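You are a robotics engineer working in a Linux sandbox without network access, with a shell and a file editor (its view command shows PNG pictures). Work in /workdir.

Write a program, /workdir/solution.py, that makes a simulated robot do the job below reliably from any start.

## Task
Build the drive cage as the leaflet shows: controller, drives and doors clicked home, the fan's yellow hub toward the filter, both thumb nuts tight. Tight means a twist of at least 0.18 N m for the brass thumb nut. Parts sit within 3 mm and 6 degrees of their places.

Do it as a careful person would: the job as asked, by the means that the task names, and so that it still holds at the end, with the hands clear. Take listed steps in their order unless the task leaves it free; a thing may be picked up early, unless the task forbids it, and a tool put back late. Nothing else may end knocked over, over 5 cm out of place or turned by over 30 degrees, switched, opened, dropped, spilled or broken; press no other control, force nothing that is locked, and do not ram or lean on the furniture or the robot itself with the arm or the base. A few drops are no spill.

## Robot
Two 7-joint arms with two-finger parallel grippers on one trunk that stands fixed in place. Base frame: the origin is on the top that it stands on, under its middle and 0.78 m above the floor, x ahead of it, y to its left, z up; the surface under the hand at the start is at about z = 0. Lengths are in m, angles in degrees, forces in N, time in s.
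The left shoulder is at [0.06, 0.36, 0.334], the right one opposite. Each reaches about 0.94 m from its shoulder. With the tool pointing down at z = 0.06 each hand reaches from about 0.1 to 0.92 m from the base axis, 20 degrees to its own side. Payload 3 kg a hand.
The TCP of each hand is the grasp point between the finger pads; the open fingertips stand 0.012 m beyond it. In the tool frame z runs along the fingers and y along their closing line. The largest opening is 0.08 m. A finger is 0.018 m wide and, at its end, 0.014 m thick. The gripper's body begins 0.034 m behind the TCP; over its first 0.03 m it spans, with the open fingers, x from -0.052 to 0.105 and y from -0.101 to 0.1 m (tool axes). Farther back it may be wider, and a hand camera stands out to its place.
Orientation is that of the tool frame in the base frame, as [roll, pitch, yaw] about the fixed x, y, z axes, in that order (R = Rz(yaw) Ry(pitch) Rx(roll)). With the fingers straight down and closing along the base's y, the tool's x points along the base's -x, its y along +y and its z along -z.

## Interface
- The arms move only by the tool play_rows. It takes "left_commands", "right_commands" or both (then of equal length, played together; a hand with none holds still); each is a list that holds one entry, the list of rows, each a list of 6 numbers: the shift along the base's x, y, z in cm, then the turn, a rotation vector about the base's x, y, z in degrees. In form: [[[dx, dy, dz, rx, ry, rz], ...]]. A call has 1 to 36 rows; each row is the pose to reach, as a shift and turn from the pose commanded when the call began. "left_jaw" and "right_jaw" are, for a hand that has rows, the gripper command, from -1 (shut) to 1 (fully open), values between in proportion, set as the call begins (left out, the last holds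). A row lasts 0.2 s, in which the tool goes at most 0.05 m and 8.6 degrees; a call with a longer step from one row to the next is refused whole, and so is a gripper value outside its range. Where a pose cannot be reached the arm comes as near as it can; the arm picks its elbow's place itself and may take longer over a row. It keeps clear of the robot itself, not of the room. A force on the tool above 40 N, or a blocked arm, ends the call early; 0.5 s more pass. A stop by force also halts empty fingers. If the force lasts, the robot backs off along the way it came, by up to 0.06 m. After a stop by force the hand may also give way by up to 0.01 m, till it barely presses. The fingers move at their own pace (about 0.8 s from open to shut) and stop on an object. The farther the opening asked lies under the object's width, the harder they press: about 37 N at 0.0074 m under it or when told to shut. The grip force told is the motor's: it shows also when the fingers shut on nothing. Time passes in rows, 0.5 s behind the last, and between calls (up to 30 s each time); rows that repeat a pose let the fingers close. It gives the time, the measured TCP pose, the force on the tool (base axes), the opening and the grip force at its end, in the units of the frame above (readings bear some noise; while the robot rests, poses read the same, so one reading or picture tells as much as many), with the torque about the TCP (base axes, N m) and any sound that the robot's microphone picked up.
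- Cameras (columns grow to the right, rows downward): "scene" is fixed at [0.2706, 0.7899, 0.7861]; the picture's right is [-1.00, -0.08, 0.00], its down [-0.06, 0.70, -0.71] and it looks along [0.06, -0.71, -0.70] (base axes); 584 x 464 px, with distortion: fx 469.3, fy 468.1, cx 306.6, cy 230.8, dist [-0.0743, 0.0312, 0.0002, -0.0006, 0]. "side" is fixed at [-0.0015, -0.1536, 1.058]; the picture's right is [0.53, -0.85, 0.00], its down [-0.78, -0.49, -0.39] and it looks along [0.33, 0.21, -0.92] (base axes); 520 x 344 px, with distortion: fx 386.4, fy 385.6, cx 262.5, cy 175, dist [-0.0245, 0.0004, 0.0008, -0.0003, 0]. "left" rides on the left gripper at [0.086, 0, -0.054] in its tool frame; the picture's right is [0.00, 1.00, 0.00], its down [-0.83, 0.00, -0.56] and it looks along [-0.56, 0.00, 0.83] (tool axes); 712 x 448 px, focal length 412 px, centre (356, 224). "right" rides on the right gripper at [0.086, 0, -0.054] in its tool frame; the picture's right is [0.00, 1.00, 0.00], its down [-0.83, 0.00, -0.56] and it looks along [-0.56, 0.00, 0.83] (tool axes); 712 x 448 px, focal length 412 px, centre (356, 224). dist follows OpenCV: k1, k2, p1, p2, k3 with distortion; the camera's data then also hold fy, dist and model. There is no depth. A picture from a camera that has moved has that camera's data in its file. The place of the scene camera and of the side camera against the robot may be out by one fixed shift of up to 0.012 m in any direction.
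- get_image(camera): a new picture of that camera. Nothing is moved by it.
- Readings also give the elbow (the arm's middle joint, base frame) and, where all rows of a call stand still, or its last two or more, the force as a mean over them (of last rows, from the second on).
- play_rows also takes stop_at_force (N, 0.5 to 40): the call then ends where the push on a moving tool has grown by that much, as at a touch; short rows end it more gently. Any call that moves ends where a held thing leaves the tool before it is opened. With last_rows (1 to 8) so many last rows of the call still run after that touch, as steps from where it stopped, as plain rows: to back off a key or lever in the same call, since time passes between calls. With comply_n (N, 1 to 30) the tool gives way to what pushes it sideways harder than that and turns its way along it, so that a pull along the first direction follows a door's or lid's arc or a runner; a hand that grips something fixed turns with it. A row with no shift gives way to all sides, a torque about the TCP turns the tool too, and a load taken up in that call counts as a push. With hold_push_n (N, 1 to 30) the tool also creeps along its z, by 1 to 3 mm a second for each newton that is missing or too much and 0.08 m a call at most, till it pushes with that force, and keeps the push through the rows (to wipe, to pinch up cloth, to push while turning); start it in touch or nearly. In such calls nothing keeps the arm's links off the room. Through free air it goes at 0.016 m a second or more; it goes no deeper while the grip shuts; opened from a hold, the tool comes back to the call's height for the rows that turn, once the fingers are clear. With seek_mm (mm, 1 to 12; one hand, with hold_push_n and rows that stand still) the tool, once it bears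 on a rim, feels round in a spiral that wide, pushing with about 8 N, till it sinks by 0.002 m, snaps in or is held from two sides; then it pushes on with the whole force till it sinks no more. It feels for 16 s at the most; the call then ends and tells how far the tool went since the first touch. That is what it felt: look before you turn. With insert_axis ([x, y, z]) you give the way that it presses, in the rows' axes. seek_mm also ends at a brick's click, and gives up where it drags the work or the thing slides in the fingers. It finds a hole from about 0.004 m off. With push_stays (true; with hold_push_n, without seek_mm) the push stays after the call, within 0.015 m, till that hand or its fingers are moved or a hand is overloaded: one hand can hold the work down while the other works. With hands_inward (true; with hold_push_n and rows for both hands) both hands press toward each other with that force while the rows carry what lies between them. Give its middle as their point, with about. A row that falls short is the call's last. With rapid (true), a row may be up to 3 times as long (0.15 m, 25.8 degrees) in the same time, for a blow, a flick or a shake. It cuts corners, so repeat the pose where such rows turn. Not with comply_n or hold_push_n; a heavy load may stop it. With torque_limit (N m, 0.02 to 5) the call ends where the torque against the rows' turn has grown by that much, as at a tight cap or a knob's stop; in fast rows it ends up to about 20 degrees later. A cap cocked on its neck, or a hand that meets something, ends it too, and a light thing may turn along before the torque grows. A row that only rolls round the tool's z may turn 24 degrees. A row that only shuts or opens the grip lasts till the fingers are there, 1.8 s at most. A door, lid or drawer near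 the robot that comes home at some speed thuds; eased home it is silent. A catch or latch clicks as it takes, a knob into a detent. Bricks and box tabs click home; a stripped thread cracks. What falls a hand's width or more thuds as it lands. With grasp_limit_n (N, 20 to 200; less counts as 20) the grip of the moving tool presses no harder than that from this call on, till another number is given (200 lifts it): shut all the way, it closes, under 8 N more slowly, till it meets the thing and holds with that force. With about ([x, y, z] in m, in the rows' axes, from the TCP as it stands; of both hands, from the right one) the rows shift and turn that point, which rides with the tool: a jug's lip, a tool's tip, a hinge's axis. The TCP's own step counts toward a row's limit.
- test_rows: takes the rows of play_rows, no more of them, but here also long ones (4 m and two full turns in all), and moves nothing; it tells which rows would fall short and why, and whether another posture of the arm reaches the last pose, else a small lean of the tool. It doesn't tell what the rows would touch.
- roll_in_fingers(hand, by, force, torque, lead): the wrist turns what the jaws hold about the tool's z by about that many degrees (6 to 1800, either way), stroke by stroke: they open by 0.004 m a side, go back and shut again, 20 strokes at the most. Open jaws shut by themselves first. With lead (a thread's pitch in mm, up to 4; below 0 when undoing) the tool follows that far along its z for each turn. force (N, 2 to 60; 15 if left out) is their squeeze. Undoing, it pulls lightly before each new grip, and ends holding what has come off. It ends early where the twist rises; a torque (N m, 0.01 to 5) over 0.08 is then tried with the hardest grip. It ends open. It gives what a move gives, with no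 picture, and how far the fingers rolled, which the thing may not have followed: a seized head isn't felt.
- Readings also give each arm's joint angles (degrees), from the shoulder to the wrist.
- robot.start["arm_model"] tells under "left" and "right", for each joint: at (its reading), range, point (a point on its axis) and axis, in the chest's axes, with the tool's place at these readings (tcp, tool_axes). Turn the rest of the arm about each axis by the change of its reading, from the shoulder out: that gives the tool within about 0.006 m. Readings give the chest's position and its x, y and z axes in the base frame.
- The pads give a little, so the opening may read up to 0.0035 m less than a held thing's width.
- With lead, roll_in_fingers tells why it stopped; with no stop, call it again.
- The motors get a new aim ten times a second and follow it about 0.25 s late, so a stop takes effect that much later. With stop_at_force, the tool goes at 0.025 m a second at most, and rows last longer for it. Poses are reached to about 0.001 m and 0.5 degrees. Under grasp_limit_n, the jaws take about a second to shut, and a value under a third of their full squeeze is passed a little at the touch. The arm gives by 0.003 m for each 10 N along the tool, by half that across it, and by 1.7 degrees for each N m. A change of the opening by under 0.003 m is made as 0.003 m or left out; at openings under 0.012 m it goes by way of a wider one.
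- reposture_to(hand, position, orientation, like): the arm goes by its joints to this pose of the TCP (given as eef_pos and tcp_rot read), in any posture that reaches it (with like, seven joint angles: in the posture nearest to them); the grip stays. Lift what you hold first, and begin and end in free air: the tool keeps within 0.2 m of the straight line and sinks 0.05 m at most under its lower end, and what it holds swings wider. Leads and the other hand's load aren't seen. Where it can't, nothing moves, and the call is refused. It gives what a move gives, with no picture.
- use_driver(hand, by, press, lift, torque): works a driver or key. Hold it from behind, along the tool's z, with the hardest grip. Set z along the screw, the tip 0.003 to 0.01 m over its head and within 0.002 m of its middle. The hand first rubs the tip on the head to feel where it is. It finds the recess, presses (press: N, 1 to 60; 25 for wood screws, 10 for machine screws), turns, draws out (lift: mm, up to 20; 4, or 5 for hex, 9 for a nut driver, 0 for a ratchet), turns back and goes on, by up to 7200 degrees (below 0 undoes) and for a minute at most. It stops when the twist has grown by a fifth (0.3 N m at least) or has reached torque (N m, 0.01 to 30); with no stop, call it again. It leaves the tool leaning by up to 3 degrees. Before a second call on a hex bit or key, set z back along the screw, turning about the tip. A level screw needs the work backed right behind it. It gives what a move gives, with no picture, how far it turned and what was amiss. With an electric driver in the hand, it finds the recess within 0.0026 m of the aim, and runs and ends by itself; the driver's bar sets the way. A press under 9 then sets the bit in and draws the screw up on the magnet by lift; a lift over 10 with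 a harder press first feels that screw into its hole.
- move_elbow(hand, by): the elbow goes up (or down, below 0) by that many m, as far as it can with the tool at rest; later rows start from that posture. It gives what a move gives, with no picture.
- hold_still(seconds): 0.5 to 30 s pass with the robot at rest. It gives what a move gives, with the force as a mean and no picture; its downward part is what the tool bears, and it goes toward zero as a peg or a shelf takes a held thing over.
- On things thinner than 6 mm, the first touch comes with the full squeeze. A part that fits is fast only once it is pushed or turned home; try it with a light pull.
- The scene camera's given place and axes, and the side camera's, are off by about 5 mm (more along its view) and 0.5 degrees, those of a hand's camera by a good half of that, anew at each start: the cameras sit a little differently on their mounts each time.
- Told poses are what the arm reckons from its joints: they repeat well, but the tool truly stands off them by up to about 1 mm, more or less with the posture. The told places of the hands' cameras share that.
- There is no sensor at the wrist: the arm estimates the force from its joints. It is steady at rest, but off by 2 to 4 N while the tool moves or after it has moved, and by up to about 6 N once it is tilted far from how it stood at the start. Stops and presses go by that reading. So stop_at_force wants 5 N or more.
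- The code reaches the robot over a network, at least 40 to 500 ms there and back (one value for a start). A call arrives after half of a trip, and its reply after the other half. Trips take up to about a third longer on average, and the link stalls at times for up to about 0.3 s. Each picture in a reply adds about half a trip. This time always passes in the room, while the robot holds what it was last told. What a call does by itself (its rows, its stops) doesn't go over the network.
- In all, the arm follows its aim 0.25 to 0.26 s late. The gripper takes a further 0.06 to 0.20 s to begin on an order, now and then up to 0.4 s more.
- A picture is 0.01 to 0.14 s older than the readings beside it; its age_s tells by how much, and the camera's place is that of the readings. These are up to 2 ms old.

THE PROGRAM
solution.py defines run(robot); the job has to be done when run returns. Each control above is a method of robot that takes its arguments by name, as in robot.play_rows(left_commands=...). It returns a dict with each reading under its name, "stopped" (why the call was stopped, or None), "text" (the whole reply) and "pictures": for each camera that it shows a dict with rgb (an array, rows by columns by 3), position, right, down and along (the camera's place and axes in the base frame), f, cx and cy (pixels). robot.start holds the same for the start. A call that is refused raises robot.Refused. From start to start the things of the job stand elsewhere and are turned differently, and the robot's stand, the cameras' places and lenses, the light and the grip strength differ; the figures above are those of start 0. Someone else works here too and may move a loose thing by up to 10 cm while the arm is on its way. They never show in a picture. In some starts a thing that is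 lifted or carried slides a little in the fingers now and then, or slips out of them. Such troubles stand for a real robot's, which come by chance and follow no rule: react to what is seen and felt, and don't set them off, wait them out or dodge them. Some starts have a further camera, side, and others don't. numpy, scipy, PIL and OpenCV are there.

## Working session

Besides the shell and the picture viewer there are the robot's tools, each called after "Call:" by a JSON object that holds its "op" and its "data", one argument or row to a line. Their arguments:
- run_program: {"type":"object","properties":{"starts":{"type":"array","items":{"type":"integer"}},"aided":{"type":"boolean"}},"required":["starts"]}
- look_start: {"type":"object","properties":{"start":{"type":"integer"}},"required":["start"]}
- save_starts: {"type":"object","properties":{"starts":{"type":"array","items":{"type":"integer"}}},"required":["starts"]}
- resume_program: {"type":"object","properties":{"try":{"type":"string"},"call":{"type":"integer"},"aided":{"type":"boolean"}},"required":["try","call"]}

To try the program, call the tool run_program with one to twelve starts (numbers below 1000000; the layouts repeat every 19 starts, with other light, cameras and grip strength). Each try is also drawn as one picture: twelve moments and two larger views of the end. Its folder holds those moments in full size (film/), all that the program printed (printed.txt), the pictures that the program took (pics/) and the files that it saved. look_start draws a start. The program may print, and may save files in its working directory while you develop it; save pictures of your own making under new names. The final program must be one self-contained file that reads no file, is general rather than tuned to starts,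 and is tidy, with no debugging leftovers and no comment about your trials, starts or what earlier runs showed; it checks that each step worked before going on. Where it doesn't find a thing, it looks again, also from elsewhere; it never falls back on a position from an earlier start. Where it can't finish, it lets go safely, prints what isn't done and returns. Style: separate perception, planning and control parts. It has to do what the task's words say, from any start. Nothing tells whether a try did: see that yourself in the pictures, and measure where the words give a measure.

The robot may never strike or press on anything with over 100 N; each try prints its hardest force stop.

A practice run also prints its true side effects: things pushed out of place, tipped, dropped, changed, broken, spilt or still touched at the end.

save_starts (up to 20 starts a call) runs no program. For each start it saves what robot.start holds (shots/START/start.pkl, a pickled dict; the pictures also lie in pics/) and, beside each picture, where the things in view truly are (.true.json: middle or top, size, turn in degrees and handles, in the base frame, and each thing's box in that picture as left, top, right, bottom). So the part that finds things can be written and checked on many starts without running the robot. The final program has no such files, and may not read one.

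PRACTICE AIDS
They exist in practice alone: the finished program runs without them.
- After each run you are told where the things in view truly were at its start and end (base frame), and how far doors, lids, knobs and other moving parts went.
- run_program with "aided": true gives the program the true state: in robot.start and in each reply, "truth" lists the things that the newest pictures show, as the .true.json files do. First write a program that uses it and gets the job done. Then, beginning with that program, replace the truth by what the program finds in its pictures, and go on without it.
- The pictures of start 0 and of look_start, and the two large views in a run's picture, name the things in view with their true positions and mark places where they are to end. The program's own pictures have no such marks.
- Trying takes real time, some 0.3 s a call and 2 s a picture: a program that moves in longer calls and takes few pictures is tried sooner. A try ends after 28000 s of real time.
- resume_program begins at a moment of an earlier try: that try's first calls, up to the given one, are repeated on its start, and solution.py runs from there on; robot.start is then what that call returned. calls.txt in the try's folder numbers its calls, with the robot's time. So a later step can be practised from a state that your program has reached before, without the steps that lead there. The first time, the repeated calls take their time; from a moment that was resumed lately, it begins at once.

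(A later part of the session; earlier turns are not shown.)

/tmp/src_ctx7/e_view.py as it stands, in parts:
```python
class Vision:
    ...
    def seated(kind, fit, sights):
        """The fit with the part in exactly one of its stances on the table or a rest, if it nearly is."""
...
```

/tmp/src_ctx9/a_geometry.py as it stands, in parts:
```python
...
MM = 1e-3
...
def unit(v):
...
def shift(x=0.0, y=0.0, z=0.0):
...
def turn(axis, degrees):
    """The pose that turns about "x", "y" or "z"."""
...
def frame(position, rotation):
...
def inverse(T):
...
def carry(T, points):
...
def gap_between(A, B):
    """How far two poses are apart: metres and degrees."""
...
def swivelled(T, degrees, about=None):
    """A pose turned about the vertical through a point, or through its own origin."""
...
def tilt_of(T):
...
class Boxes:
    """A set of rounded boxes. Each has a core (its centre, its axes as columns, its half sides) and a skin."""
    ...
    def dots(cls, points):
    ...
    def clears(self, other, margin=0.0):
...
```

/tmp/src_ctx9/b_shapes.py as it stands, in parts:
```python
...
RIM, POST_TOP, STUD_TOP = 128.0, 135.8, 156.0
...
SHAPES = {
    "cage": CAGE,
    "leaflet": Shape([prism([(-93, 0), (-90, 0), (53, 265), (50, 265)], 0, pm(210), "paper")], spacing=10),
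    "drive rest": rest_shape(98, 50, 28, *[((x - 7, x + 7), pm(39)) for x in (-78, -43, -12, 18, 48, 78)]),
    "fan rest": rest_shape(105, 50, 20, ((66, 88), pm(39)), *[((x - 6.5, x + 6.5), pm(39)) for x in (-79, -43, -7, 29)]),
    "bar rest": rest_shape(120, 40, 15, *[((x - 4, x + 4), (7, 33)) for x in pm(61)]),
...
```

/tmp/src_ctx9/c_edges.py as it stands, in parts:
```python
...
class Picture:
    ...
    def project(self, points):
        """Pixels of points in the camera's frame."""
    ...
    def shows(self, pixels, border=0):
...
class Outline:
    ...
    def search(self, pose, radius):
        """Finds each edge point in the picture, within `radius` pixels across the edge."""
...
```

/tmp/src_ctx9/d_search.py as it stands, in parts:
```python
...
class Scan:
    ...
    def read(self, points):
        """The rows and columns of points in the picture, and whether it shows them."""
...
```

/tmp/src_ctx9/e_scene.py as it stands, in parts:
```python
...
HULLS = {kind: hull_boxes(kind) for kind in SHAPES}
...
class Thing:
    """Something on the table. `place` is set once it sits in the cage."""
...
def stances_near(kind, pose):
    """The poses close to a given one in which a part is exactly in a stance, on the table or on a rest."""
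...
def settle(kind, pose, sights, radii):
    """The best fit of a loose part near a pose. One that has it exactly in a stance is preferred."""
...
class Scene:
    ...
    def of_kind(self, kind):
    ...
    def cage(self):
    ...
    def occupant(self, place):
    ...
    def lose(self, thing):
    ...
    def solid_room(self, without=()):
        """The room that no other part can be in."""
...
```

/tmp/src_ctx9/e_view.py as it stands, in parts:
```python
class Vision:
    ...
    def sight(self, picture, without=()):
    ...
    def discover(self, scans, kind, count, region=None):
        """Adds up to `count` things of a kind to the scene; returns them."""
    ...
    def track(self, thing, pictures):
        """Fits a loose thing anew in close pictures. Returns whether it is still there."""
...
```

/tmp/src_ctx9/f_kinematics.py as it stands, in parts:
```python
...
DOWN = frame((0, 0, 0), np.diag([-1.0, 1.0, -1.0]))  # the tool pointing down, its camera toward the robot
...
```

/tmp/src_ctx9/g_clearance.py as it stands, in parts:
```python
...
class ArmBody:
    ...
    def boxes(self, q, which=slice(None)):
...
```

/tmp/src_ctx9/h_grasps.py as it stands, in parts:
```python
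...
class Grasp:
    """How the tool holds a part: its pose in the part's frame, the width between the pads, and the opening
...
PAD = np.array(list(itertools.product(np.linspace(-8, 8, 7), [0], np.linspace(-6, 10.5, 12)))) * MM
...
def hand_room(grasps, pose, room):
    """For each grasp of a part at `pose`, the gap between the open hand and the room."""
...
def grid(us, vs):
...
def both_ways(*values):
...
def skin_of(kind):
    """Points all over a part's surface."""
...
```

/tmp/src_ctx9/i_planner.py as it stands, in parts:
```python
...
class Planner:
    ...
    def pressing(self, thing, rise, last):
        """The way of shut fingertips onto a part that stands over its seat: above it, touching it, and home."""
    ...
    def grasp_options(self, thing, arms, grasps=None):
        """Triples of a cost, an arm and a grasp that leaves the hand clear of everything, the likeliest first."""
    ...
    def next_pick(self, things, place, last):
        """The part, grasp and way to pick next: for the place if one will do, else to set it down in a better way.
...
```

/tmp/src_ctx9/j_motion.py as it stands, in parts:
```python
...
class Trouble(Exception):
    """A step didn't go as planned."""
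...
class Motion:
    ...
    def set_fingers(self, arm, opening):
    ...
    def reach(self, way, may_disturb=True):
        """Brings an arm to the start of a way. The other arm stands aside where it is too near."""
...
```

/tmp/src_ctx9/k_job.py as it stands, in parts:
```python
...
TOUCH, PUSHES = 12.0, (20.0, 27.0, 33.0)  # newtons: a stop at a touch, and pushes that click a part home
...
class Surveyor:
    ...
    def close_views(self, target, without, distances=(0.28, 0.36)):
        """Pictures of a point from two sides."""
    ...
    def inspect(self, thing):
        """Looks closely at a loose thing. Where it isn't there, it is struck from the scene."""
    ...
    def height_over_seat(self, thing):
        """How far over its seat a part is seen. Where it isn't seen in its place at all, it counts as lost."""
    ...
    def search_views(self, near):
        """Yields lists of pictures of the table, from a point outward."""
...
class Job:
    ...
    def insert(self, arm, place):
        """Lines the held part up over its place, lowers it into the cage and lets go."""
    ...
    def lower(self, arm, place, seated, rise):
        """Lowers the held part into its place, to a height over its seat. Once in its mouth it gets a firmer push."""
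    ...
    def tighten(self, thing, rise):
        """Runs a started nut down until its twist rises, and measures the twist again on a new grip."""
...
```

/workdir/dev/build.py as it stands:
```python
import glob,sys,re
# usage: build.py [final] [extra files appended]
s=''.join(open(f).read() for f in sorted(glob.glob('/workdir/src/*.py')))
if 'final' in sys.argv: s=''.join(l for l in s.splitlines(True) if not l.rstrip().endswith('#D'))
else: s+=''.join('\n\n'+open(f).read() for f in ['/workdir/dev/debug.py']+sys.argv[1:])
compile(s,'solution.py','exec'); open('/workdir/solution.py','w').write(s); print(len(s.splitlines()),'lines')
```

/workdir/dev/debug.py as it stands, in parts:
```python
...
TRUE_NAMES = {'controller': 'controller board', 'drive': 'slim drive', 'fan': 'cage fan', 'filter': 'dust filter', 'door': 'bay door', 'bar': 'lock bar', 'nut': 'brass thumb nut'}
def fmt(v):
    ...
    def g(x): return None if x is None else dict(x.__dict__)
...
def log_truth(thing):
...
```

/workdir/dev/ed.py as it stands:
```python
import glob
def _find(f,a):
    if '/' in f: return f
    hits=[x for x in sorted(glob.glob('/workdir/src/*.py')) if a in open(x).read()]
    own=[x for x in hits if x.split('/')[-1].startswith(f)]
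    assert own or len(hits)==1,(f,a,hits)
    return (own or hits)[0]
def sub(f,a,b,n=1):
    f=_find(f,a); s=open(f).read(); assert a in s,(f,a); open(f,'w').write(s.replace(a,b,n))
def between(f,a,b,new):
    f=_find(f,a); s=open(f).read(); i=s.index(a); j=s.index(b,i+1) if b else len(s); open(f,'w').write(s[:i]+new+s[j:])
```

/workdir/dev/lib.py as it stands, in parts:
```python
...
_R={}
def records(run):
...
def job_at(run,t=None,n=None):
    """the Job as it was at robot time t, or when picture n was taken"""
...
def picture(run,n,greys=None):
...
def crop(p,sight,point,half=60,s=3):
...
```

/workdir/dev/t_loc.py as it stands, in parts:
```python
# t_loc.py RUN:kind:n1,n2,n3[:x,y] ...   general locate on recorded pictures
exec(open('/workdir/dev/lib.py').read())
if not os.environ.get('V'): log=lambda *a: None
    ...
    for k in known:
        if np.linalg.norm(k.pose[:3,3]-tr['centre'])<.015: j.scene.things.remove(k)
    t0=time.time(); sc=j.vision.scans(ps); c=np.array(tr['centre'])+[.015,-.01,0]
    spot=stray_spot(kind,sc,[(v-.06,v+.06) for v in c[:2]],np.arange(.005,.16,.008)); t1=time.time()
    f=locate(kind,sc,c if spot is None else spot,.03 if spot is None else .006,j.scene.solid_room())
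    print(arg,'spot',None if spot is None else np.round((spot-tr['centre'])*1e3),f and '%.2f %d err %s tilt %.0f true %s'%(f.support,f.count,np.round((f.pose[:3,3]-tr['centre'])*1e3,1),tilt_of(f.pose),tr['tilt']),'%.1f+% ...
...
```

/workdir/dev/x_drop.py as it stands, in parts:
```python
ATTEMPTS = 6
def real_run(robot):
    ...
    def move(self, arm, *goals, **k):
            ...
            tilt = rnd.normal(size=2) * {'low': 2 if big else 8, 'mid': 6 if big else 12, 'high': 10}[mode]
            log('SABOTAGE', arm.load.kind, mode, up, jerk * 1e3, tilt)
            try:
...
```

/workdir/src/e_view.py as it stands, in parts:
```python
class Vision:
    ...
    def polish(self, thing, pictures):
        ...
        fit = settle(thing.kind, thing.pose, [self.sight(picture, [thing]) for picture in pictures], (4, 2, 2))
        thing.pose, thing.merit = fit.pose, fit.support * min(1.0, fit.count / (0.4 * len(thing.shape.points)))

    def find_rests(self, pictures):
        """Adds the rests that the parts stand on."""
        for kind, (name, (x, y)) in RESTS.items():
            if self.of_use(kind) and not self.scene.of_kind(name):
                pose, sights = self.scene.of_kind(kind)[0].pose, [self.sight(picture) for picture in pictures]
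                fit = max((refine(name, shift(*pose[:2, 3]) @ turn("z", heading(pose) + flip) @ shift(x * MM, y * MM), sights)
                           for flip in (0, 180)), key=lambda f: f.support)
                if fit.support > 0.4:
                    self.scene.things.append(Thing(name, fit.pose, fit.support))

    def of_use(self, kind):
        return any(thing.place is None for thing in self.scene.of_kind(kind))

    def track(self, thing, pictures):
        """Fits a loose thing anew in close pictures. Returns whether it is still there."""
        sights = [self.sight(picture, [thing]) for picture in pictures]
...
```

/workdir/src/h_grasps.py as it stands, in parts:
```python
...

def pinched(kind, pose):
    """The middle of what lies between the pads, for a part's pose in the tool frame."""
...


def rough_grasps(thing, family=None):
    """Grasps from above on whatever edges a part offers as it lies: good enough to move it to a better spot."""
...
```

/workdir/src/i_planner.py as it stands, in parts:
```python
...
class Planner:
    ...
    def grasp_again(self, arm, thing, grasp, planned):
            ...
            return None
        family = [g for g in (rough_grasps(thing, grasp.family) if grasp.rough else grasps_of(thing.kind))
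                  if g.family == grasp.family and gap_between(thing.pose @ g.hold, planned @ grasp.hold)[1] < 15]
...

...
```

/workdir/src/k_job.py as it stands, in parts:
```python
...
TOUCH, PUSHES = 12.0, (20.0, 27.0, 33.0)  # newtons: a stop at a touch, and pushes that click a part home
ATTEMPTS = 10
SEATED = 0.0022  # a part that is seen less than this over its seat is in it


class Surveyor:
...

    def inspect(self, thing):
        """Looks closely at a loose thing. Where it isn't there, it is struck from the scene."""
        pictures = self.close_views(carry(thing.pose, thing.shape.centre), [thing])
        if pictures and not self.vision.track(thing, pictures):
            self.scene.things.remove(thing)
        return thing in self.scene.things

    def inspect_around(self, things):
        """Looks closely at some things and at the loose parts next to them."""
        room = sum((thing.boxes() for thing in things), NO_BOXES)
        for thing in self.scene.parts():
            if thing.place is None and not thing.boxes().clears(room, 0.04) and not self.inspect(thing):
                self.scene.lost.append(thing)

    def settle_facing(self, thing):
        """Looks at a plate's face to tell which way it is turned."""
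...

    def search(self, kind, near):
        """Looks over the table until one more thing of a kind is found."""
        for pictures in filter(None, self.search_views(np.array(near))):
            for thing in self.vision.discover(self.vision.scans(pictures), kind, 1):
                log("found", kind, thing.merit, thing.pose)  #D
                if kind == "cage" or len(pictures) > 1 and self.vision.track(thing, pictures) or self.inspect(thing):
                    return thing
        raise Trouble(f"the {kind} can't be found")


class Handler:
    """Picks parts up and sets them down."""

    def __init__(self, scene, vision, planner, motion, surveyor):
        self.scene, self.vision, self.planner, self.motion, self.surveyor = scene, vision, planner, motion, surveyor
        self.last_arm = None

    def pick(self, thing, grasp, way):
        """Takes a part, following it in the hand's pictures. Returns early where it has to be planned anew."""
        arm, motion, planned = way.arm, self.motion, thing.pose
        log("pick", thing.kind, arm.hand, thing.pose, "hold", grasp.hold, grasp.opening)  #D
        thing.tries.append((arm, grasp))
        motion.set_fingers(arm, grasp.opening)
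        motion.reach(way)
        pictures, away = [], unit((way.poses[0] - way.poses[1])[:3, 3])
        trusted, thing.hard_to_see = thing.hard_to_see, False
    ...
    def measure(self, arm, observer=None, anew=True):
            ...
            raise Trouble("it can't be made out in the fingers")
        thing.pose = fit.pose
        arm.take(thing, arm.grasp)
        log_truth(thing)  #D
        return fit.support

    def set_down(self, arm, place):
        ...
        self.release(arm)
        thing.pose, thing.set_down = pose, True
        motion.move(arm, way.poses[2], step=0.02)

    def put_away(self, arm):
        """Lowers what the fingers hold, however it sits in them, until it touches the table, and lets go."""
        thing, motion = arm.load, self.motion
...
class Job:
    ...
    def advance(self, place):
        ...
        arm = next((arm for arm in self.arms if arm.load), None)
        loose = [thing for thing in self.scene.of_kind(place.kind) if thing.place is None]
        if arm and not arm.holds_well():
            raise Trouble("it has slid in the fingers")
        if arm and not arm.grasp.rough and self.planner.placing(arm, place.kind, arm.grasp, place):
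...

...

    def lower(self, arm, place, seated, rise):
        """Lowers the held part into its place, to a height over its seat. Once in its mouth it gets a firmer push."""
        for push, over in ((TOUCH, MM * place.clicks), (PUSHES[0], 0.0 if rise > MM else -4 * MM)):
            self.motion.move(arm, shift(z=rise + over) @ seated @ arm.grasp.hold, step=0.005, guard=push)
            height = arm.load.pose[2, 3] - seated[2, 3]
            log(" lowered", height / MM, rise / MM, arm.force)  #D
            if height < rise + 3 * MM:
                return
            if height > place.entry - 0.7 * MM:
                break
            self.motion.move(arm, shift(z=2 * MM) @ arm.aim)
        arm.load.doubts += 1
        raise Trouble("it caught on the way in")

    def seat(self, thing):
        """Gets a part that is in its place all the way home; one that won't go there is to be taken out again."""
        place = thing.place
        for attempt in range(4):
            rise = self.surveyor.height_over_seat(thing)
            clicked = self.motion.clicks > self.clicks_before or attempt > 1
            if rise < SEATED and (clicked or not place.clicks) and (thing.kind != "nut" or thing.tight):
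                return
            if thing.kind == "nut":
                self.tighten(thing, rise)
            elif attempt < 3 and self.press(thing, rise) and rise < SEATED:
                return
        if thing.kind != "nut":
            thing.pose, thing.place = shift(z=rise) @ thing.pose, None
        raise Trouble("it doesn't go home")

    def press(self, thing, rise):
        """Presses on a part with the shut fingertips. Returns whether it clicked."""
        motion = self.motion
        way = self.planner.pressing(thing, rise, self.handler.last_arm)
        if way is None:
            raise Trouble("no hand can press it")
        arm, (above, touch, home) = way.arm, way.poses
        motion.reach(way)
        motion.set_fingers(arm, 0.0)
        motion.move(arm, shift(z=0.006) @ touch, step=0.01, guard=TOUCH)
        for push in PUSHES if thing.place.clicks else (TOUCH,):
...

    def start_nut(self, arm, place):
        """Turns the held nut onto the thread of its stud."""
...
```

```bash
cd /workdir && cat > /tmp/e.py <<'EOF'
import sys; sys.path.insert(0,'/workdir/dev')
from ed import *
sub('e_view','''        thing.pose = fit.pose
        return True

    def faces_right_way''','''        thing.pose, thing.merit = fit.pose, fit.support
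        return True

    def find_fallen(self, kind, pictures, spot, known=None):
        """A part that lies anyhow near a spot in close pictures, or None. It may be the `known` one."""
        scans, radius = self.scans(pictures, [known]), SHAPES[kind].radius
        region = [(middle - 0.03 - radius / 2, middle + 0.03 + radius / 2) for middle in spot[:2]]
        stray = stray_spot(kind, scans, region, np.arange(max(0.005, spot[2] - 0.06), spot[2] + 0.06, 0.008))
        fit = locate(kind, scans, *((spot, 0.03) if stray is None else (stray, 0.003 + radius / 3)),
                     self.scene.solid_room([known]))
        log("fallen", kind, spot / MM, stray, fit and fit.support, fit and fit.pose)  #D
        if fit is None or fit.support < 0.6 or fit.count < 50:
            return None
        exact = settle(kind, fit.pose, [scan.sight for scan in scans], (4, 2, 2))
        return Thing(kind, (exact if exact.support > fit.support - 0.07 else fit).pose, fit.support)

    def faces_right_way''')
between('k_job','    def inspect(self, thing):','    def inspect_around','''    def inspect(self, thing):
        """Looks closely at a loose thing. Where it isn't there, it is struck from the scene."""
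        middle = carry(thing.pose, thing.shape.centre)
        pictures = self.close_views(middle, [thing])
        merit = pictures and self.vision.track(thing, pictures) and thing.merit
        if pictures and merit < PLAINLY_SEEN:
            fallen = self.vision.find_fallen(thing.kind, pictures, middle, thing)
            if fallen and fallen.merit > merit + 0.1:
                thing.pose, thing.merit, thing.facing_known = fallen.pose, fallen.merit, False
            elif not merit:
                self.scene.things.remove(thing)
        log_truth(thing)  #D
        return thing in self.scene.things

''')
between('k_job','    def search(self, kind, near):','class Handler','''    def search(self, kind, near):
        """Looks over the table until one more thing of a kind is found: in one of its stances, or else anyhow."""
        scene, vision, examined = self.scene, self.vision, []
        for pictures in filter(None, self.search_views(np.array(near))):
            for thing in vision.discover(vision.scans(pictures), kind, 1):
                log("found", kind, thing.merit, thing.pose)  #D
                if (kind == "cage" or len(pictures) > 1 and vision.track(thing, pictures) and thing.merit > PLAINLY_SEEN
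                        or self.inspect(thing)):
                    log_truth(thing)  #D
                    return thing
            if kind != "cage":
                spots = [stray_spot(kind, vision.scans(pictures), scene.extent, np.arange(0.005, 0.07, 0.012), examined)]
                if not examined and not Boxes.dots(np.array([[*near, 0.05]])).clears(scene.cage.boxes(), 0.04):
                    spots.append(np.array([*near, RIM * MM + 0.01]))
                for spot in (spot for spot in spots if spot is not None):
                    examined.append(spot)
                    close = self.close_views(spot, scene.things)
                    if close and (thing := vision.find_fallen(kind, close, spot)):
                        scene.things.append(thing)
                        log_truth(thing)  #D
                        return thing
        raise Trouble(f"the {kind} can't be found")


''')
sub('k_job','''ATTEMPTS = 10
SEATED = 0.0022  # a part that is seen less than this over its seat is in it
''','''ATTEMPTS = 14
PLAINLY_SEEN = 0.75  # the share of a part's edges that leaves no doubt about its pose
SEATED, CLICKED = 0.0022, 0.0035  # how far over its seat a part may be measured: as such, and once clicked or tight
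''')
between('k_job','    def lower(self, arm, place, seated, rise):','    def start_nut','''    def lower(self, arm, place, seated, rise):
        """Lowers the held part into its place, to a height over its seat. Where it catches, it is tried a little
        to either side; once in its mouth it gets a firmer push."""
        push, over, offsets = TOUCH, MM * place.clicks, np.array([0, -1, 1, 0]) * arm.side * MM
        for attempt, aside in enumerate(offsets):
            home = seated @ shift(x=aside) @ arm.grasp.hold
            if attempt:
                self.motion.move(arm, shift(z=arm.tool[2, 3] - home[2, 3] + 2 * MM) @ home, step=0.005)
            self.motion.move(arm, shift(z=rise + over) @ home, step=0.005, guard=push)
            height = arm.load.pose[2, 3] - seated[2, 3]
            log(" lowered", height / MM, rise / MM, aside / MM, arm.force)  #D
            if height < rise + 2.5 * MM:
                return
            if height < place.entry - 0.7 * MM:
                push, over = PUSHES[0], 0.0 if rise > MM else -4 * MM
        arm.load.doubts += 1
        raise Trouble("it caught on the way in")

    def seat(self, thing):
        """Gets a part that is in its place all the way home; one that sticks out is to be taken out again."""
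        place, felt = thing.place, np.inf
        for attempt in range(4):
            rise = self.surveyor.height_over_seat(thing)
            locked = thing.tight or place.clicks and self.motion.clicks > self.clicks_before
            at_rest = thing.kind != "nut" and (attempt > 1 or not place.clicks)
            if min(rise, felt) < (CLICKED if locked else SEATED) and rise < 2 * CLICKED and (locked or at_rest):
                return
            if thing.kind == "nut":
                self.tighten(thing, rise)
            elif attempt < 3:
                felt = self.press(thing, rise)
        if thing.kind != "nut" and rise > 2 * CLICKED:
            thing.pose, thing.place = shift(z=rise) @ thing.pose, None
        raise Trouble("it doesn't go home")

    def press(self, thing, rise):
        """Presses on a part with the shut fingertips, harder until it clicks. Returns how far over its seat they
        felt it; infinite if they didn't."""
        motion = self.motion
        way = self.planner.pressing(thing, rise, self.handler.last_arm)
        if way is None:
            raise Trouble("no hand can press it")
        arm, (above, touch, home) = way.arm, way.poses
        motion.reach(way)
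        motion.set_fingers(arm, 0.0)
        motion.move(arm, shift(z=0.006) @ touch, step=0.01, guard=TOUCH)
        for push in PUSHES if thing.place.clicks else (TOUCH,):
            motion.move(arm, shift(z=-0.016) @ home, step=0.001, guard=push)
            felt = arm.tool[2, 3] - home[2, 3]
            log(" pressed", push, felt / MM, arm.force, motion.clicks - self.clicks_before)  #D
            motion.move(arm, shift(z=0.005) @ arm.aim)
            if motion.clicks > self.clicks_before:
                break
        motion.move(arm, shift(z=0.02) @ touch, step=0.02)
        motion.move(arm, above)
        return felt if felt > -CLICKED else np.inf

''')
sub('k_job','''        loose = [thing for thing in self.scene.of_kind(place.kind) if thing.place is None]
''','''        loose = [thing for thing in self.scene.of_kind(place.kind) if thing.place is None]
        loose = [thing for thing in loose if not thing.boxes().clears(self.scene.cage.boxes(), 0.003)] or loose
''')
sub('k_job','''        thing.pose, thing.set_down = pose, True
        motion.move(arm, way.poses[2], step=0.02)
''','''        thing.pose, thing.set_down = pose, True
        motion.move(arm, way.poses[2], step=0.02)
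        if all(gap_between(pose, exact)[1] > 3 for exact in stances_near(thing.kind, pose)):
            self.scene.lose(thing)  # it falls over
''')
between('h_grasps','def rough_grasps',None,'''def closing_frames(thing):
    """Yields upright frames at a part's middle whose y is a line along which fingers may close on it, each with a
    name. Where the part lies aslant, they also come tilted so that y is one of its own axes."""
    extents = np.ptp(thing.shape.corners, axis=0) * np.linalg.norm(thing.pose[:2, :3], axis=0)
    long = thing.pose[:2, np.argmax(extents * [1.1, 1, 1])]
    for yaw in range(0, 360, 30 if thing.kind == "nut" else 90):
        level = shift(*carry(thing.pose, thing.shape.centre)) @ turn("z", yaw + np.degrees(np.arctan2(long[1], long[0])))
        yield (yaw, "level"), level
        along = level[:3, 1] @ thing.pose[:3, :3]
        own = thing.pose[:3, np.abs(along).argmax()] * np.sign(along[np.abs(along).argmax()])
        if thing.kind != "nut" and np.abs(along).max() < 0.995:
            ahead = unit(np.cross(own, [0, 0, 1]))
            yield (yaw, "tilted"), frame(level[:3, 3], np.c_[ahead, own, np.cross(ahead, own)])


def rough_grasps(thing, family=None):
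    """Grasps from above on whatever edges a part offers as it lies: good enough to move it to a better spot."""
    skin, grasps = carry(thing.pose, skin_of(thing.kind)), []
    for (name, base), lean, along in itertools.product(closing_frames(thing), both_ways(10, 20, 34, 46),
                                                       both_ways(0.12, 0.3, 0.5, 0.7)):
        if family and family[1:3] != (name, lean):
            continue
        local = carry(inverse(base), skin) - [along * thing.shape.radius, 0, 0]
        top = local[np.abs(local[:, 0]) < 8 * MM, 2].max(initial=0.0)
        for depth in (8, 2, -3, -6):
            tool = base @ shift(along * thing.shape.radius, 0, top - depth * MM) @ turn("y", lean) @ DOWN
            cost = 2 + abs(along) / 2 + (tool[2, 3] - skin[:, 2].min()) * 10
            grasps += closings(thing, tool, carry(inverse(tool), skin), cost, ("rough", name, lean))
    return [g for g, room in zip(grasps, hand_room(grasps, np.eye(4), HULLS[thing.kind])) if room > -MM]


def closings(thing, tool, skin, cost, family):
    """The ways for the fingers to close on what a tool pose has between its pads: square on, or so that they
    swivel it. `skin` is in the tool's frame."""
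    between, grasps = between_pads(skin), []
    if len(between) < 15 or not 3 * MM < np.ptp(between[:, 1]) < 0.072:
        return grasps
    low, high = between[:, 1].min(), between[:, 1].max()
    first, second = (between[np.abs(between[:, 1] - face) < 0.6 * MM][:, ::2] for face in (low, high))
    askew = np.linalg.norm(first[:, None] - second, axis=2).min() / (high - low)
    cost += askew + np.abs(np.r_[first, second][:, 0].mean()) * 50
    for skew, spare in grid(both_ways(5, 12, 20, 30), (14, 9)):
        slant = abs(np.tan(np.radians(skew)))
        opening = (high - low) * np.hypot(1, slant) + (spare + 18 * slant) * MM
        if askew < 0.45 and slant * (high - low) < 0.011 and opening < 0.084:
            hold = inverse(thing.pose) @ swivelled(tool @ shift(y=(low + high) / 2), skew)
            grasps.append(Grasp(hold, high - low, min(0.08, round(opening, 3)), cost + slant + 2 / spare,
                                (*family, skew), skew))
    return grasps
''')
between('h_grasps','def pinched(kind, pose):','def closing_frames','''def between_pads(points):
    """Those points of the tool's frame that the pads would close on."""
    return points[np.all((points[:, ::2] >= PAD.min(0)[::2]) & (points[:, ::2] <= PAD.max(0)[::2]), 1)]


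def pinched(kind, pose):
    """The middle of what lies between the pads, for a part's pose in the tool frame."""
    between = between_pads(carry(pose, skin_of(kind)))
    return (between.min(0) + between.max(0)) / 2 if len(between) else np.zeros(3)


''')
sub('/workdir/dev/t_loc.py',".03 if spot is None else .006",".03 if spot is None else .003+SHAPES[kind].radius/3")
EOF
python3 /tmp/e.py && OMP_NUM_THREADS=1 python3 dev/t_loc.py 036_start3:drive:65,66 036_start3:drive:67,68 036_start3:drive:70,71 036_start3:drive:73,74 | cut -c1-200
cat > /tmp/a.py <<'EOF'
exec(open('/workdir/dev/lib.py').read())
j=job_at('036_start3',n=67); ps=[picture('036_start3',n) for n in (67,68)]
for t in j.scene.of_kind('drive'):
    if t.place is None: j.scene.things.remove(t)
log=lambda *a: None
th=j.vision.find_fallen('drive',ps,np.array([.49,.17,.01])); j.scene.things.append(th); print(fmt(th.pose))
t0=time.time(); plan=j.planner.next_pick([th],j.places[4],None); print(time.time()-t0)
if plan: print(plan[1].family,fmt(plan[1].hold),plan[2].arm.hand,plan[2].cost)
t0=time.time(); g=rough_grasps(th); print(len(g),time.time()-t0); o=j.planner.grasp_options(th,j.arms[:1],g); print(len(o),[(round(c,1),g.family) for c,a,g in o[:4]])
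EOF
OMP_NUM_THREADS=1 python3 /tmp/a.py; cat dev/par.sh
```

```text
036_start3:drive:65,66 spot [-27.  14. -15.] 0.94 840 err [0.6 0.2 0.3] tilt 110 true 110 0.3+1.7 s
036_start3:drive:67,68 spot [-39.  14.  -7.] 0.95 880 err [ 0.4 -0.   0.8] tilt 110 true 110 0.2+1.6 s
036_start3:drive:70,71 spot [-45.  -4. -15.] 0.19 89 err [-44.   17.3   0.1] tilt 99 true 110 0.2+1.5 s
036_start3:drive:73,74 spot [-45.  14.  -7.] 0.16 31 err [-22.1   7.7 -12.3] tilt 85 true 110 0.2+1.2 s
<492.4 171.0 20.8|178.5 -69.9 -42.3>
2.4509170055389404
('rough', (0, 'level'), 0, 0) <-1.0 -0.0 0.4|0.0 69.9 -179.4> left 0.7753877250526178
7813 1.7922041416168213
183 [(np.float64(2.4), ('rough', (0, 'level'), 0, 0)), (np.float64(2.4), ('rough', (180, 'level'), 0, 0)), (np.float64(2.5), ('rough', (0, 'level'), 10, 0)), (np.float64(2.5), ('rough', (0, 'level'), -10, 0))]
#!/bin/bash
# par.sh case...: the harness on two cores
export OMP_NUM_THREADS=1
printf '%s\n' "$@" | xargs -P 2 -n 1 timeout ${TO:-500} python3 /workdir/dev/sim.py
```

```bash
cd /workdir && python3 - <<'EOF'
import sys; sys.path.insert(0,'/workdir/dev')
from ed import *
sub('/workdir/dev/t_loc.py',"if np.linalg.norm(k.pose[:3,3]-tr['centre'])<.015:","if k.place is None and np.linalg.norm(k.pose[:3,3]-tr['centre'])<(.015 if tilt_of(k.pose)<5 else .04):")
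EOF
OMP_NUM_THREADS=1 python3 dev/t_loc.py 036_start3:drive:70,71:492,171 036_start3:drive:73,74:492,171 | cut -c1-200; TO=550 dev/par.sh 3 9 2>&1 | tail -6 | cut -c1-200
```

```text
036_start3:drive:70,71:492,171 spot [-39.  14.  -7.] 0.94 873 err [ 0.3 -0.1  1.2] tilt 110 true 110 0.2+1.7 s
036_start3:drive:73,74:492,171 spot [-39.  14. -15.] 0.97 900 err [ 0.2 -0.4  1.4] tilt 110 true 110 0.2+1.5 s
9:0 OK | cpu 51 robot 1112 calls 449 pics 154 picks 21 drops 0 {}
      COLLISION rows right hand nut -5.97 <262.1 179.8 160.1|180.0 -0.0 -135.0>
      COLLISION rows right hand nut -3.44 <262.1 -20.2 160.2|-180.0 0.0 -135.0>
3:0 OK | cpu 68 robot 1065 calls 439 pics 153 picks 21 drops 0 {}
      COLLISION rows right hand nut -3.44 <311.8 79.8 160.3|180.0 -0.0 -135.0>
```

```bash
cd /workdir && sed -i 's/^ATTEMPTS = 6/ATTEMPTS = 7/' dev/x_drop.py && python3 dev/build.py dev/x_drop.py
```

```text
2888 lines
```

Call:
{"op": "run_program", "data": {
  "starts": [14,15,16,17,18],
  "aided": true
}}

```text
start 14: the program ran to its end; ended at 2496 s after 1102 calls; force stops 0; side effects: cage drive0 was dropped, not set down; cage bar was dropped, not set down; cage controller was dropped, not set down; picture: runs/037_start14/film.png
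truly, at the start (base frame, m): cage fan middle [0.176, -0.206, 0.043], turned -91.0 degrees; dust filter middle [0.261, 0.373, 0.072], turned -80.0 degrees; lock bar middle [0.349, -0.289, 0.019], turned -75.0 degrees; slim drive middle [0.288, 0.219, 0.058], turned -80.0 degrees; slim drive middle [0.283, 0.249, 0.058], turned -80.0 degrees; slim drive middle [0.277, 0.278, 0.058], turned -80.0 degrees; slim drive middle [0.272, 0.308, 0.058], turned -80.0 degrees; bay door middle [0.511, -0.247, 0.011], turned -126.0 degrees; bay door middle [0.046, -0.157, 0.011], turned -74.0 degrees; bay door middle [0.484, -0.159, 0.011], turned 96.0 degrees; bay door middle [0.467, 0.017, 0.011], turned -170.0 degrees; brass thumb nut middle [0.39, 0.001, 0.007], turned 21.0 degrees; brass thumb nut middle [0.467, -0.107, 0.007], turned 157.0 degrees; controller board middle [0.267, 0.337, 0.063], turned -80.0 degrees; drive cage leaflet middle [0.639, 0.115, 0.133], turned -94.0 degrees; lock bar rest middle [0.329, -0.294, 0.008], turned -75.0 degrees
truly, at the end (base frame, m): cage fan middle [0.29, -0.022, 0.097], turned -90.0 degrees; dust filter middle [0.449, 0.258, 0.003], turned 60.0 degrees; lock bar middle [0.387, -0.261, 0.004], turned -78.0 degrees; slim drive middle [0.29, 0.032, 0.07], turned -90.0 degrees; slim drive middle [0.29, 0.056, 0.07], turned -90.0 degrees; slim drive middle [0.209, 0.308, 0.019], turned -168.0 degrees; slim drive middle [0.29, 0.08, 0.07], turned -90.0 degrees; bay door middle [0.29, 0.08, 0.136], turned -90.0 degrees; bay door middle [0.046, -0.157, 0.011], turned -74.0 degrees; bay door middle [0.509, -0.177, 0.013], turned 78.0 degrees; bay door middle [0.29, 0.056, 0.136], turned -90.0 degrees; brass thumb nut middle [0.384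, 0.008, 0.007], turned 22.0 degrees; brass thumb nut middle [0.312, 0.13, 0.15], turned 164.0 degrees; controller board middle [0.29, 0.103, 0.075], turned -90.0 degrees; lock bar rest middle [0.329, -0.294, 0.008], turned -75.0 degrees; drive rest middle [0.274, 0.296, 0.014], turned -80.0 degrees

start 15: the simulator could not run this start; take another

start 16: the simulator could not run this start; take another

start 17: the simulator could not run this start; take another

start 18: the program ran to its end; ended at 2232 s after 1137 calls; force stops 0; side effects: none; picture: runs/037_start18/film.png
truly, at the start (base frame, m): cage fan middle [0.254, -0.346, 0.043], turned -95.0 degrees; dust filter middle [0.336, 0.34, 0.072], turned -53.0 degrees; lock bar middle [0.46, -0.255, 0.019], turned -90.0 degrees; slim drive middle [0.431, 0.216, 0.058], turned -53.0 degrees; slim drive middle [0.412, 0.24, 0.058], turned -53.0 degrees; slim drive middle [0.394, 0.264, 0.058], turned -53.0 degrees; slim drive middle [0.376, 0.288, 0.058], turned -53.0 degrees; bay door middle [0.528, -0.15, 0.011], turned -157.0 degrees; bay door middle [0.465, 0.064, 0.011], turned 174.0 degrees; bay door middle [0.551, -0.243, 0.011], turned -75.0 degrees; bay door middle [0.157, -0.052, 0.011], turned 125.0 degrees; brass thumb nut middle [0.302, -0.434, 0.007], turned -23.0 degrees; brass thumb nut middle [0.434, -0.105, 0.007], turned -142.0 degrees; controller board middle [0.358, 0.311, 0.063], turned -53.0 degrees; drive cage leaflet middle [0.652, 0.143, 0.133], turned -89.0 degrees; drive rest middle [0.383, 0.278, 0.014], turned -53.0 degrees
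truly, at the end (base frame, m): cage fan middle [0.341, -0.022, 0.097], turned -90.0 degrees; dust filter middle [0.276, 0.418, 0.003], turned 24.0 degrees; lock bar middle [0.363, 0.029, 0.139], turned -90.0 degrees; slim drive middle [0.34, 0.08, 0.07], turned -90.0 degrees; slim drive middle [0.506, 0.38, 0.004], turned 175.0 degrees; slim drive middle [0.34, 0.032, 0.07], turned -90.0 degrees; slim drive middle [0.303, 0.242, 0.004], turned 156.0 degrees; bay door middle [0.34, 0.056, 0.136], turned -90.0 degrees; bay door middle [0.465, 0.064, 0.011], turned 174.0 degrees; bay door middle [0.34, 0.08, 0.136], turned -90.0 degrees; bay door middle [0.157, -0.052, 0.011], turned 125.0 degrees; brass thumb nut middle [0.362, 0.13, 0.15], turned -145.0 degrees; controller board middle [0.31, 0.379, 0.02], turned 127.0 degrees; drive rest middle [0.383, 0.278, 0.014], turned -53.0 degrees; lock bar rest middle [0.44, -0.255, 0.008], turned -90.0 degrees
```

```bash
cd /workdir; ls runs/037_start15 2>/dev/null | head; dmesg 2>/dev/null | tail -3; free -m | head -2; for s in 14 15 16 17 18; do echo "== $s"; grep -E "SABOTAGE|RESULT|TROUBLE" runs/037_start$s/log.txt 2>/dev/null | grep -v DROPPED | sed -E 's/^\[([0-9]+) [0-9]+\]/\1/; s/\[.*\]//; s/TROUBLE/T/; s/SABOTAGE/\nS/; s/RESULT//' | cut -c1-60 | awk '{k=$0; sub(/^[0-9]+ /,"",k); if(k==p){c++} else {if(c)printf "(x%d)",c+1; c=0; printf " %s;", $0}; p=k} END{print ""}' | sed 's/; S/\nS/g'; done
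```

```text
log.txt
pics
printed.txt
record.pkl
solution.py
start.pkl
               total        used        free      shared  buff/cache   available
Mem:            3984         326        3693          13         178        3658
== 14
(x2) S controller high 0.11 ; 248  ok controller 190.40; 269 
S drive high 0.14 ; 501  ok drive 253.30; 521 T the fingers met something;(x2) 588 T the fingers didn't close on it; 608 
S drive high 0.10 ; 653 T it isn't where it was; 733  ok drive 232.10; 767 T no hand can take it as it lies; 796 
S drive low 0.00 ; 885 T the right arm fell short; 971 T the fingers met something; 980 T it isn't where it was; 1105  ok drive 372.10; 1105  a fallen drive is left; 1137 T the right arm fell short; 1167 
S drive low 0.00 ; 1262 T no hand can take it as it lies;(x5) 1447  FAILED drive the drive doesn't go into its place; 1452  a fallen drive is left; 1478 
S fan low 0.00 ; 1517 T it isn't where it was; 1588  ok fan 135.80; 1605 
S filter mid 0.05 ; 1702 T no hand can take it as it lies;(x6) 1753  FAILED filter the filter doesn't go into its place; 1779 
S door mid 0.06 ; 1850  ok door 90.10; 1872 
S door high 0.14 ; 1994 T the right arm didn't get there: stopped (right hand):; 2130  ok door 279.60; 2152 
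S bar high 0.15 ; 2185 T no hand can take it as it lies;(x6) 2245  FAILED bar the bar doesn't go into its place; 2270 
S nut low 0.00 ; 2489  ok nut 239.20;
== 15
(x2) S controller low 0.00 ; 197 T can't tell which way the controller faces;(x6) 216  FAILED controller the controller doesn't go into its pl; 244 
S drive mid 0.05 ; 325  ok drive 101.90; 325  a fallen drive is left; 342 
S drive mid 0.06 ; 454  ok drive 129.40; 454  a fallen drive is left; 476 
S drive low 0.00 ; 740 T the drive can't be found; 1004  ok drive 549.80; 1004  a fallen drive is left;
== 16
(x2) S controller low 0.00 ; 432 T the controller can't be found;(x3) 1098 T the fingers met something; 1133 T it isn't where it was; 1431 T the controller can't be found; 1431  FAILED controller the controller doesn't go into its p; 1484 
S drive high 0.14 ; 1788 T the drive can't be found; 1933 T can't tell which way the drive faces;(x5) 2000  FAILED drive the drive doesn't go into its place; 2011  a fallen drive is left; 2021 T can't tell which way the drive faces;(x7) 2122  FAILED drive the drive doesn't go into its place; 2131  a fallen drive is left; 2140 T can't tell which way the drive faces;(x7) 2241  FAILED drive the drive doesn't go into its place; 2250  a fallen drive is left; 2260 T can't tell which way the drive faces;(x7) 2361  FAILED drive the drive doesn't go into its place; 2369  a fallen drive is left; 2392 
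S fan low 0.00 ;
== 17
(x2) S controller mid 0.05 ; 349 T can't tell which way the controller faces;(x6) 416  FAILED controller the controller doesn't go into its pl; 451 
S drive low 0.00 ; 551  ok drive 127.30; 568 T the hand met something; 577 T it isn't where it was; 820 T can't tell which way the drive faces;(x5) 878  FAILED drive the drive doesn't go into its place; 888  a fallen drive is left; 894 T can't tell which way the drive faces;(x7) 981  FAILED drive the drive doesn't go into its place; 989  a fallen drive is left; 996 T can't tell which way the drive faces;(x7) 1083  FAILED drive the drive doesn't go into its place; 1091  a fallen drive is left;
== 18
(x2) S controller high 0.11 ; 375 T can't tell which way the controller faces;(x6) 436  FAILED controller the controller doesn't go into its pl; 458 
S drive low 0.00 ; 534  ok drive 90.60; 549 
S drive high 0.10 ; 614 T it caught on the way in;(x2) 697 T it isn't where it was; 783 T it caught on the way in;(x2) 854 T it isn't where it was; 854  FAILED drive the drive doesn't go into its place; 860  a fallen drive is left; 883 
S drive low 0.00 ; 1057  ok drive 197.00; 1057  a fallen drive is left; 1074 T no hand can take it as it lies;(x7) 1193  FAILED drive the drive doesn't go into its place; 1201  a fallen drive is left; 1229 T the left arm fell short; 1249 
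S fan low 0.00 ; 1331  ok fan 130.00; 1347 
S filter low 0.00 ; 1376 T no hand can take it as it lies;(x6) 1432  FAILED filter the filter doesn't go into its place; 1463 
S door mid 0.03 ; 1524 T it caught on the way in;(x2) 1624  ok door 180.30; 1650 
S door mid 0.03 ; 1784  ok door 159.90; 1806 T no hand can take it as it lies; 1900 
S bar low 0.00 ; 1952  ok bar 168.20; 2001 
S nut low 0.00 ; 2224  ok nut 272.10;
```

```bash
cd /workdir && for s in 14 15 16 17 18; do tail -2 runs/037_start$s/log.txt | cut -c1-150; cat runs/037_start$s/printed.txt | tail -2; ls -la --time-style=full-iso runs/037_start$s/record.pkl | cut -c24-80; python3 - <<EOF
import re
L=[l for l in open('/workdir/runs/037_start$s/log.txt') if l.startswith('[')]
T=[tuple(map(int,re.match(r'\[(\d+) (\d+)\]',l).groups())) for l in L]
g=sorted([(b[1]-a[1],i) for i,(a,b) in enumerate(zip(T,T[1:]))])[::-1][:3]
for d,i in g: print('   gap',d,L[i][:60].strip(),'->',L[i+1][:80].strip())
print('   pics',sum('    pic' in l for l in L))
EOF
done; df -h /workdir | tail -1
```

```text
[2495 4005]  swing left 0.48
[2496 4005]  swing right 0.68
t 150144171 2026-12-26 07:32:27.749071905 +0000 runs/037_
   gap 534 [1401 2932] === fill drive 22.00 -> [1436 3466]  swing left 1.24
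   gap 524 [1354 2403] === fill drive 22.00 -> [1389 2927]  swing left 1.06
   gap 509 [1308 1888] === fill drive 22.00 -> [1343 2397]  swing left 1.16
   pics 317
[1004 798] RESULT a fallen drive is left
[1004 798] === fill drive 22.00
t 93190663 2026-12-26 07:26:05.769057944 +0000 runs/037_s
   gap 58 [54 91] facing controller [(np.int64(932), np.int64(11))] -> [54 149] facing fan [(np.int64(187), np.int64(5))]
   gap 50 [54 40] mount right <-1.3 0.1 1.7|0.0 -0.1 -0.0> cage <339.9 -> [54 90] facing controller [(np.int64(5), np.int64(958))]
   gap 43 [870 701] facing drive [(np.int64(167), np.int64(46))] -> [870 744] pick drive right <331.8 275.9 3.6|-87.1 89.9 -131.4> hold <-9.6 -0.0 0
   pics 206
[2422 1662]     pic 482 right
[2422 1662] facing fan [(np.int64(173), np.int64(0))]
t 219075831 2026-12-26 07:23:28.057052180 +0000 runs/037_
   gap 63 [63 98] facing controller [(np.int64(959), np.int64(16))] -> [63 161] facing fan [(np.int64(276), np.int64(0))]
   gap 50 [63 47] mount right <1.1 0.5 3.9|0.5 -0.1 0.1> cage <340.3 3 -> [63 97] facing controller [(np.int64(27), np.int64(985))]
   gap 34 [1098 791] === fill controller -72.80 -> [1101 825] pick controller right <237.9 365.1 56.5|-0.2 24.6 -77.8> hold <-4.2 -
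   pics 482
[1094 709]     pic 218 right
[1094 709] facing fan [(np.int64(110), np.int64(0))]
t 101281377 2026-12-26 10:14:21.193426924 +0000 runs/037_
   gap 72 [56 100] facing controller [(np.int64(947), np.int64(34))] -> [56 172] facing fan [(np.int64(140), np.int64(10))]
   gap 57 [56 42] mount right <0.9 3.4 -1.1|0.0 0.1 -0.1> cage <340.3 -> [56 99] facing controller [(np.int64(80), np.int64(868))]
   gap 15 [14 7]     pic 8 right -> [14 22] extent [[-0.03  0.82]
   pics 218
[2230 1633]  swing left 0.47
[2232 1634]  swing right 0.78
t 183198464 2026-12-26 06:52:56.656985244 +0000 runs/037_
   gap 85 [1952 1440] === fill nut -100.00 -> [1952 1525] pick nut right <435.1 -104.9 6.5|0.1 -0.0 14.2> hold <0.0 0.0 9.5|-1
   gap 76 [56 95] facing controller [(np.int64(2443), np.int64(171))] -> [56 171] facing fan [(np.int64(99), np.int64(6))]
   gap 52 [56 42] mount right <0.6 -1.1 -4.0|-0.3 -0.1 -0.1> cage <340 -> [56 94] facing controller [(np.int64(212), np.int64(2486))]
   pics 359
/dev/vda        252G  7.3G   74G   9% /
```

```bash
cd /workdir && cat > dev/t_plan.py <<'EOF'
# t_plan.py RUN:time:kind ...   next_pick in a recorded state
exec(open('/workdir/dev/lib.py').read())
import signal, collections
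class Late(Exception): pass
def late(*a): raise Late()
signal.signal(signal.SIGALRM,late)
for arg in sys.argv[1:]:
    run,t,kind=arg.split(':'); j=job_at(run,t=float(t)); _R.clear(); P=j.planner
    place=next(p for p in j.places[j.done:] if p.kind==kind and not j.scene.occupant(p)); loose=[t for t in j.scene.of_kind(kind) if t.place is None]
    print(arg,*[fmt(t.pose)+' opts %d rough %d;'%(len(P.grasp_options(t,j.arms)),len(P.grasp_options(t,j.arms,rough_grasps(t)))) for t in loose])
    n=collections.Counter()
    for name in ('solve','picking','setting_down','effort_from','placing'):
        def wrap(f,name):
            def g(*a,**k):
                r=f(*a,**k); n[name]+=1; n[name+'+']+=bool(r is not None and r is not np.inf); return r
            return g
        setattr(P,name,wrap(getattr(P,name),name))
    t0=time.time(); signal.alarm(int(os.environ.get('TO',40)))
    try:
        plan=P.next_pick(loose,place,None); signal.alarm(0)
        r=plan and '%s %s %s cost %.1f'%(plan[2].arm.hand,plan[1].family,fmt(plan[0].pose@plan[1].hold),plan[2].cost)
    except Late: r='LATE'
    print('   ->',r,'%.0f s'%(time.time()-t0),' '.join('%s %d/%d'%(k,n[k+'+'],n[k]) for k in n if k[-1]!='+'))
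EOF
export OMP_NUM_THREADS=1; (python3 dev/t_plan.py 037_start14:1702:filter 037_start14:2185:bar 037_start14:1300:drive 037_start18:1074:drive 037_start18:1376:filter > /tmp/o1 2>&1 &  python3 dev/t_plan.py 037_start17:1094:fan 037_start16:2422:fan 037_start15:1004:drive 037_start18:1806:bar > /tmp/o2 2>&1; wait); cat /tmp/o1 /tmp/o2 | cut -c1-220
```

```text
037_start14:1702:filter <448.6 256.8 2.6|-87.8 89.8 1.0> opts 0 rough 0;
   -> None 2 s 
037_start14:2185:bar <388.2 -261.6 4.1|-0.0 0.2 101.6> opts 0 rough 4;
   -> None 4 s solve 8/8 picking 8/8 setting_down 0/8
037_start14:1300:drive <210.0 307.5 20.4|93.1 -60.7 -172.4> opts 0 rough 178;
   -> LATE 40 s solve 690/1329 picking 28/130 effort_from 0/584 setting_down 0/7
037_start18:1074:drive <303.4 242.4 3.6|-166.7 90.0 141.5> opts 0 rough 0;
   -> None 3 s 
037_start18:1376:filter <276.2 418.3 2.6|-164.7 -90.0 109.2> opts 0 rough 0;
   -> None 2 s 
037_start17:1094:fan <309.6 -347.5 43.0|-0.0 0.0 -81.8> opts 90 rough 430;
   -> LATE 40 s placing 0/11672 solve 134/265 picking 4/26 effort_from 0/111 setting_down 0/1
037_start16:2422:fan <329.9 -314.5 25.3|171.4 -85.9 97.2> opts 0 rough 156;
   -> LATE 40 s solve 1025/1536 picking 15/62 placing 0/5930 effort_from 0/933 setting_down 0/5
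037_start15:1004:drive <387.4 -228.6 92.7|-146.4 -40.2 3.4> opts 0 rough 732;
   -> LATE 40 s solve 1726/2522 picking 47/63 effort_from 0/1494 setting_down 0/20
037_start18:1806:bar <461.0 -255.1 19.0|-0.0 0.1 89.9> opts 12 rough 244;
   -> right ('y', (-9, 9), 0, 0, 0) <461.0 -255.1 23.0|-180.0 -0.1 -90.1> cost 0.2 0 s solve 6/6 placing 2/2 picking 2/2
```

```bash
cd /workdir && cat > dev/t_odd.py <<'EOF'
# t_odd.py RUN:time:kind ...  the first pictures after a time that show an unplaced odd part, with the truth
exec(open('/workdir/dev/lib.py').read())
ims=[]
for arg in sys.argv[1:]:
    run,t,kind=arg.split(':'); P=[r for r in records(run) if r[0]=='picture' and r[-1]['t']>=float(t)]; k=0
    for r in P[:14]:
        tr=[x for x in r[7] if x['name']==TRUE_NAMES[kind] and (x['tilt']>3 or kind not in('drive','door'))]
        if not tr: continue
        j=job_at(run,n=r[1]); p=picture(run,r[1]); s=j.vision.sight(p); x=tr[0]; c=np.array(x['centre']); l=carry(inverse(s.camera),c); u=p.project(l)
        if l[2]>.45 or not p.shows(u,30): continue
        half=int(min(200,SHAPES[kind].radius*1.5*412/l[2]+10)); ims.append(crop(p,s,c,half,125/half)); k+=1
        if k==1: print(arg,r[1],x['centre'],x['yaw'],x['tilt'],x['foot_top_z'],'|',*[fmt(t.pose) for t in j.scene.of_kind(kind) if t.place is None and np.linalg.norm(t.pose[:3,3]-c)<.05])
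        if k==2: break
    _R.clear()
sheet(ims)
EOF
OMP_NUM_THREADS=1 python3 dev/t_odd.py 037_start15:180:controller 037_start17:340:controller 037_start18:365:controller 037_start16:160:controller 037_start16:1920:drive 037_start17:810:drive 037_start15:490:drive 037_start16:1500:drive 037_start14:1690:filter 037_start18:1365:filter 037_start14:1250:drive 037_start14:2175:bar 2>&1 | cut -c1-200
```

```text
037_start15:180:controller 38 [0.17, 0.423, 0.053] -97.0 166 [-0.001, 0.107] |
037_start17:340:controller 92 [0.27, 0.358, 0.059] -91.0 27 [0.008, 0.109] |
037_start18:365:controller 97 [0.347, 0.331, 0.062] -53.0 14 [0.008, 0.117] |
037_start16:160:controller 29 [0.238, 0.365, 0.057] -78.0 25 [0.005, 0.109] |
037_start15:490:drive 89 [0.17, 0.387, 0.034] -172.0 90 [0.0, 0.068] |
037_start16:1500:drive 324 [0.262, 0.271, 0.071] -81.0 20 [0.021, 0.121] | <243.6 313.9 58.0|-0.2 0.1 -77.3> <250.0 284.6 58.0|-0.2 -0.0 -76.5>
037_start14:1690:filter 233 [0.449, 0.258, 0.003] 60.0 90 [0.0, 0.005] |
037_start18:1365:filter 246 [0.276, 0.418, 0.003] 24.0 90 [0.0, 0.005] | <276.3 418.1 2.5|171.7 -89.9 132.9>
037_start14:1250:drive 176 [0.21, 0.307, 0.02] -170.0 90 [0.0, 0.039] | <210.1 307.8 20.3|92.0 -60.9 -171.2>
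037_start14:2175:bar 292 [0.387, -0.261, 0.004] -78.0 0 [0.0, 0.008] | <388.3 -261.6 4.0|-0.0 0.1 101.7>
```

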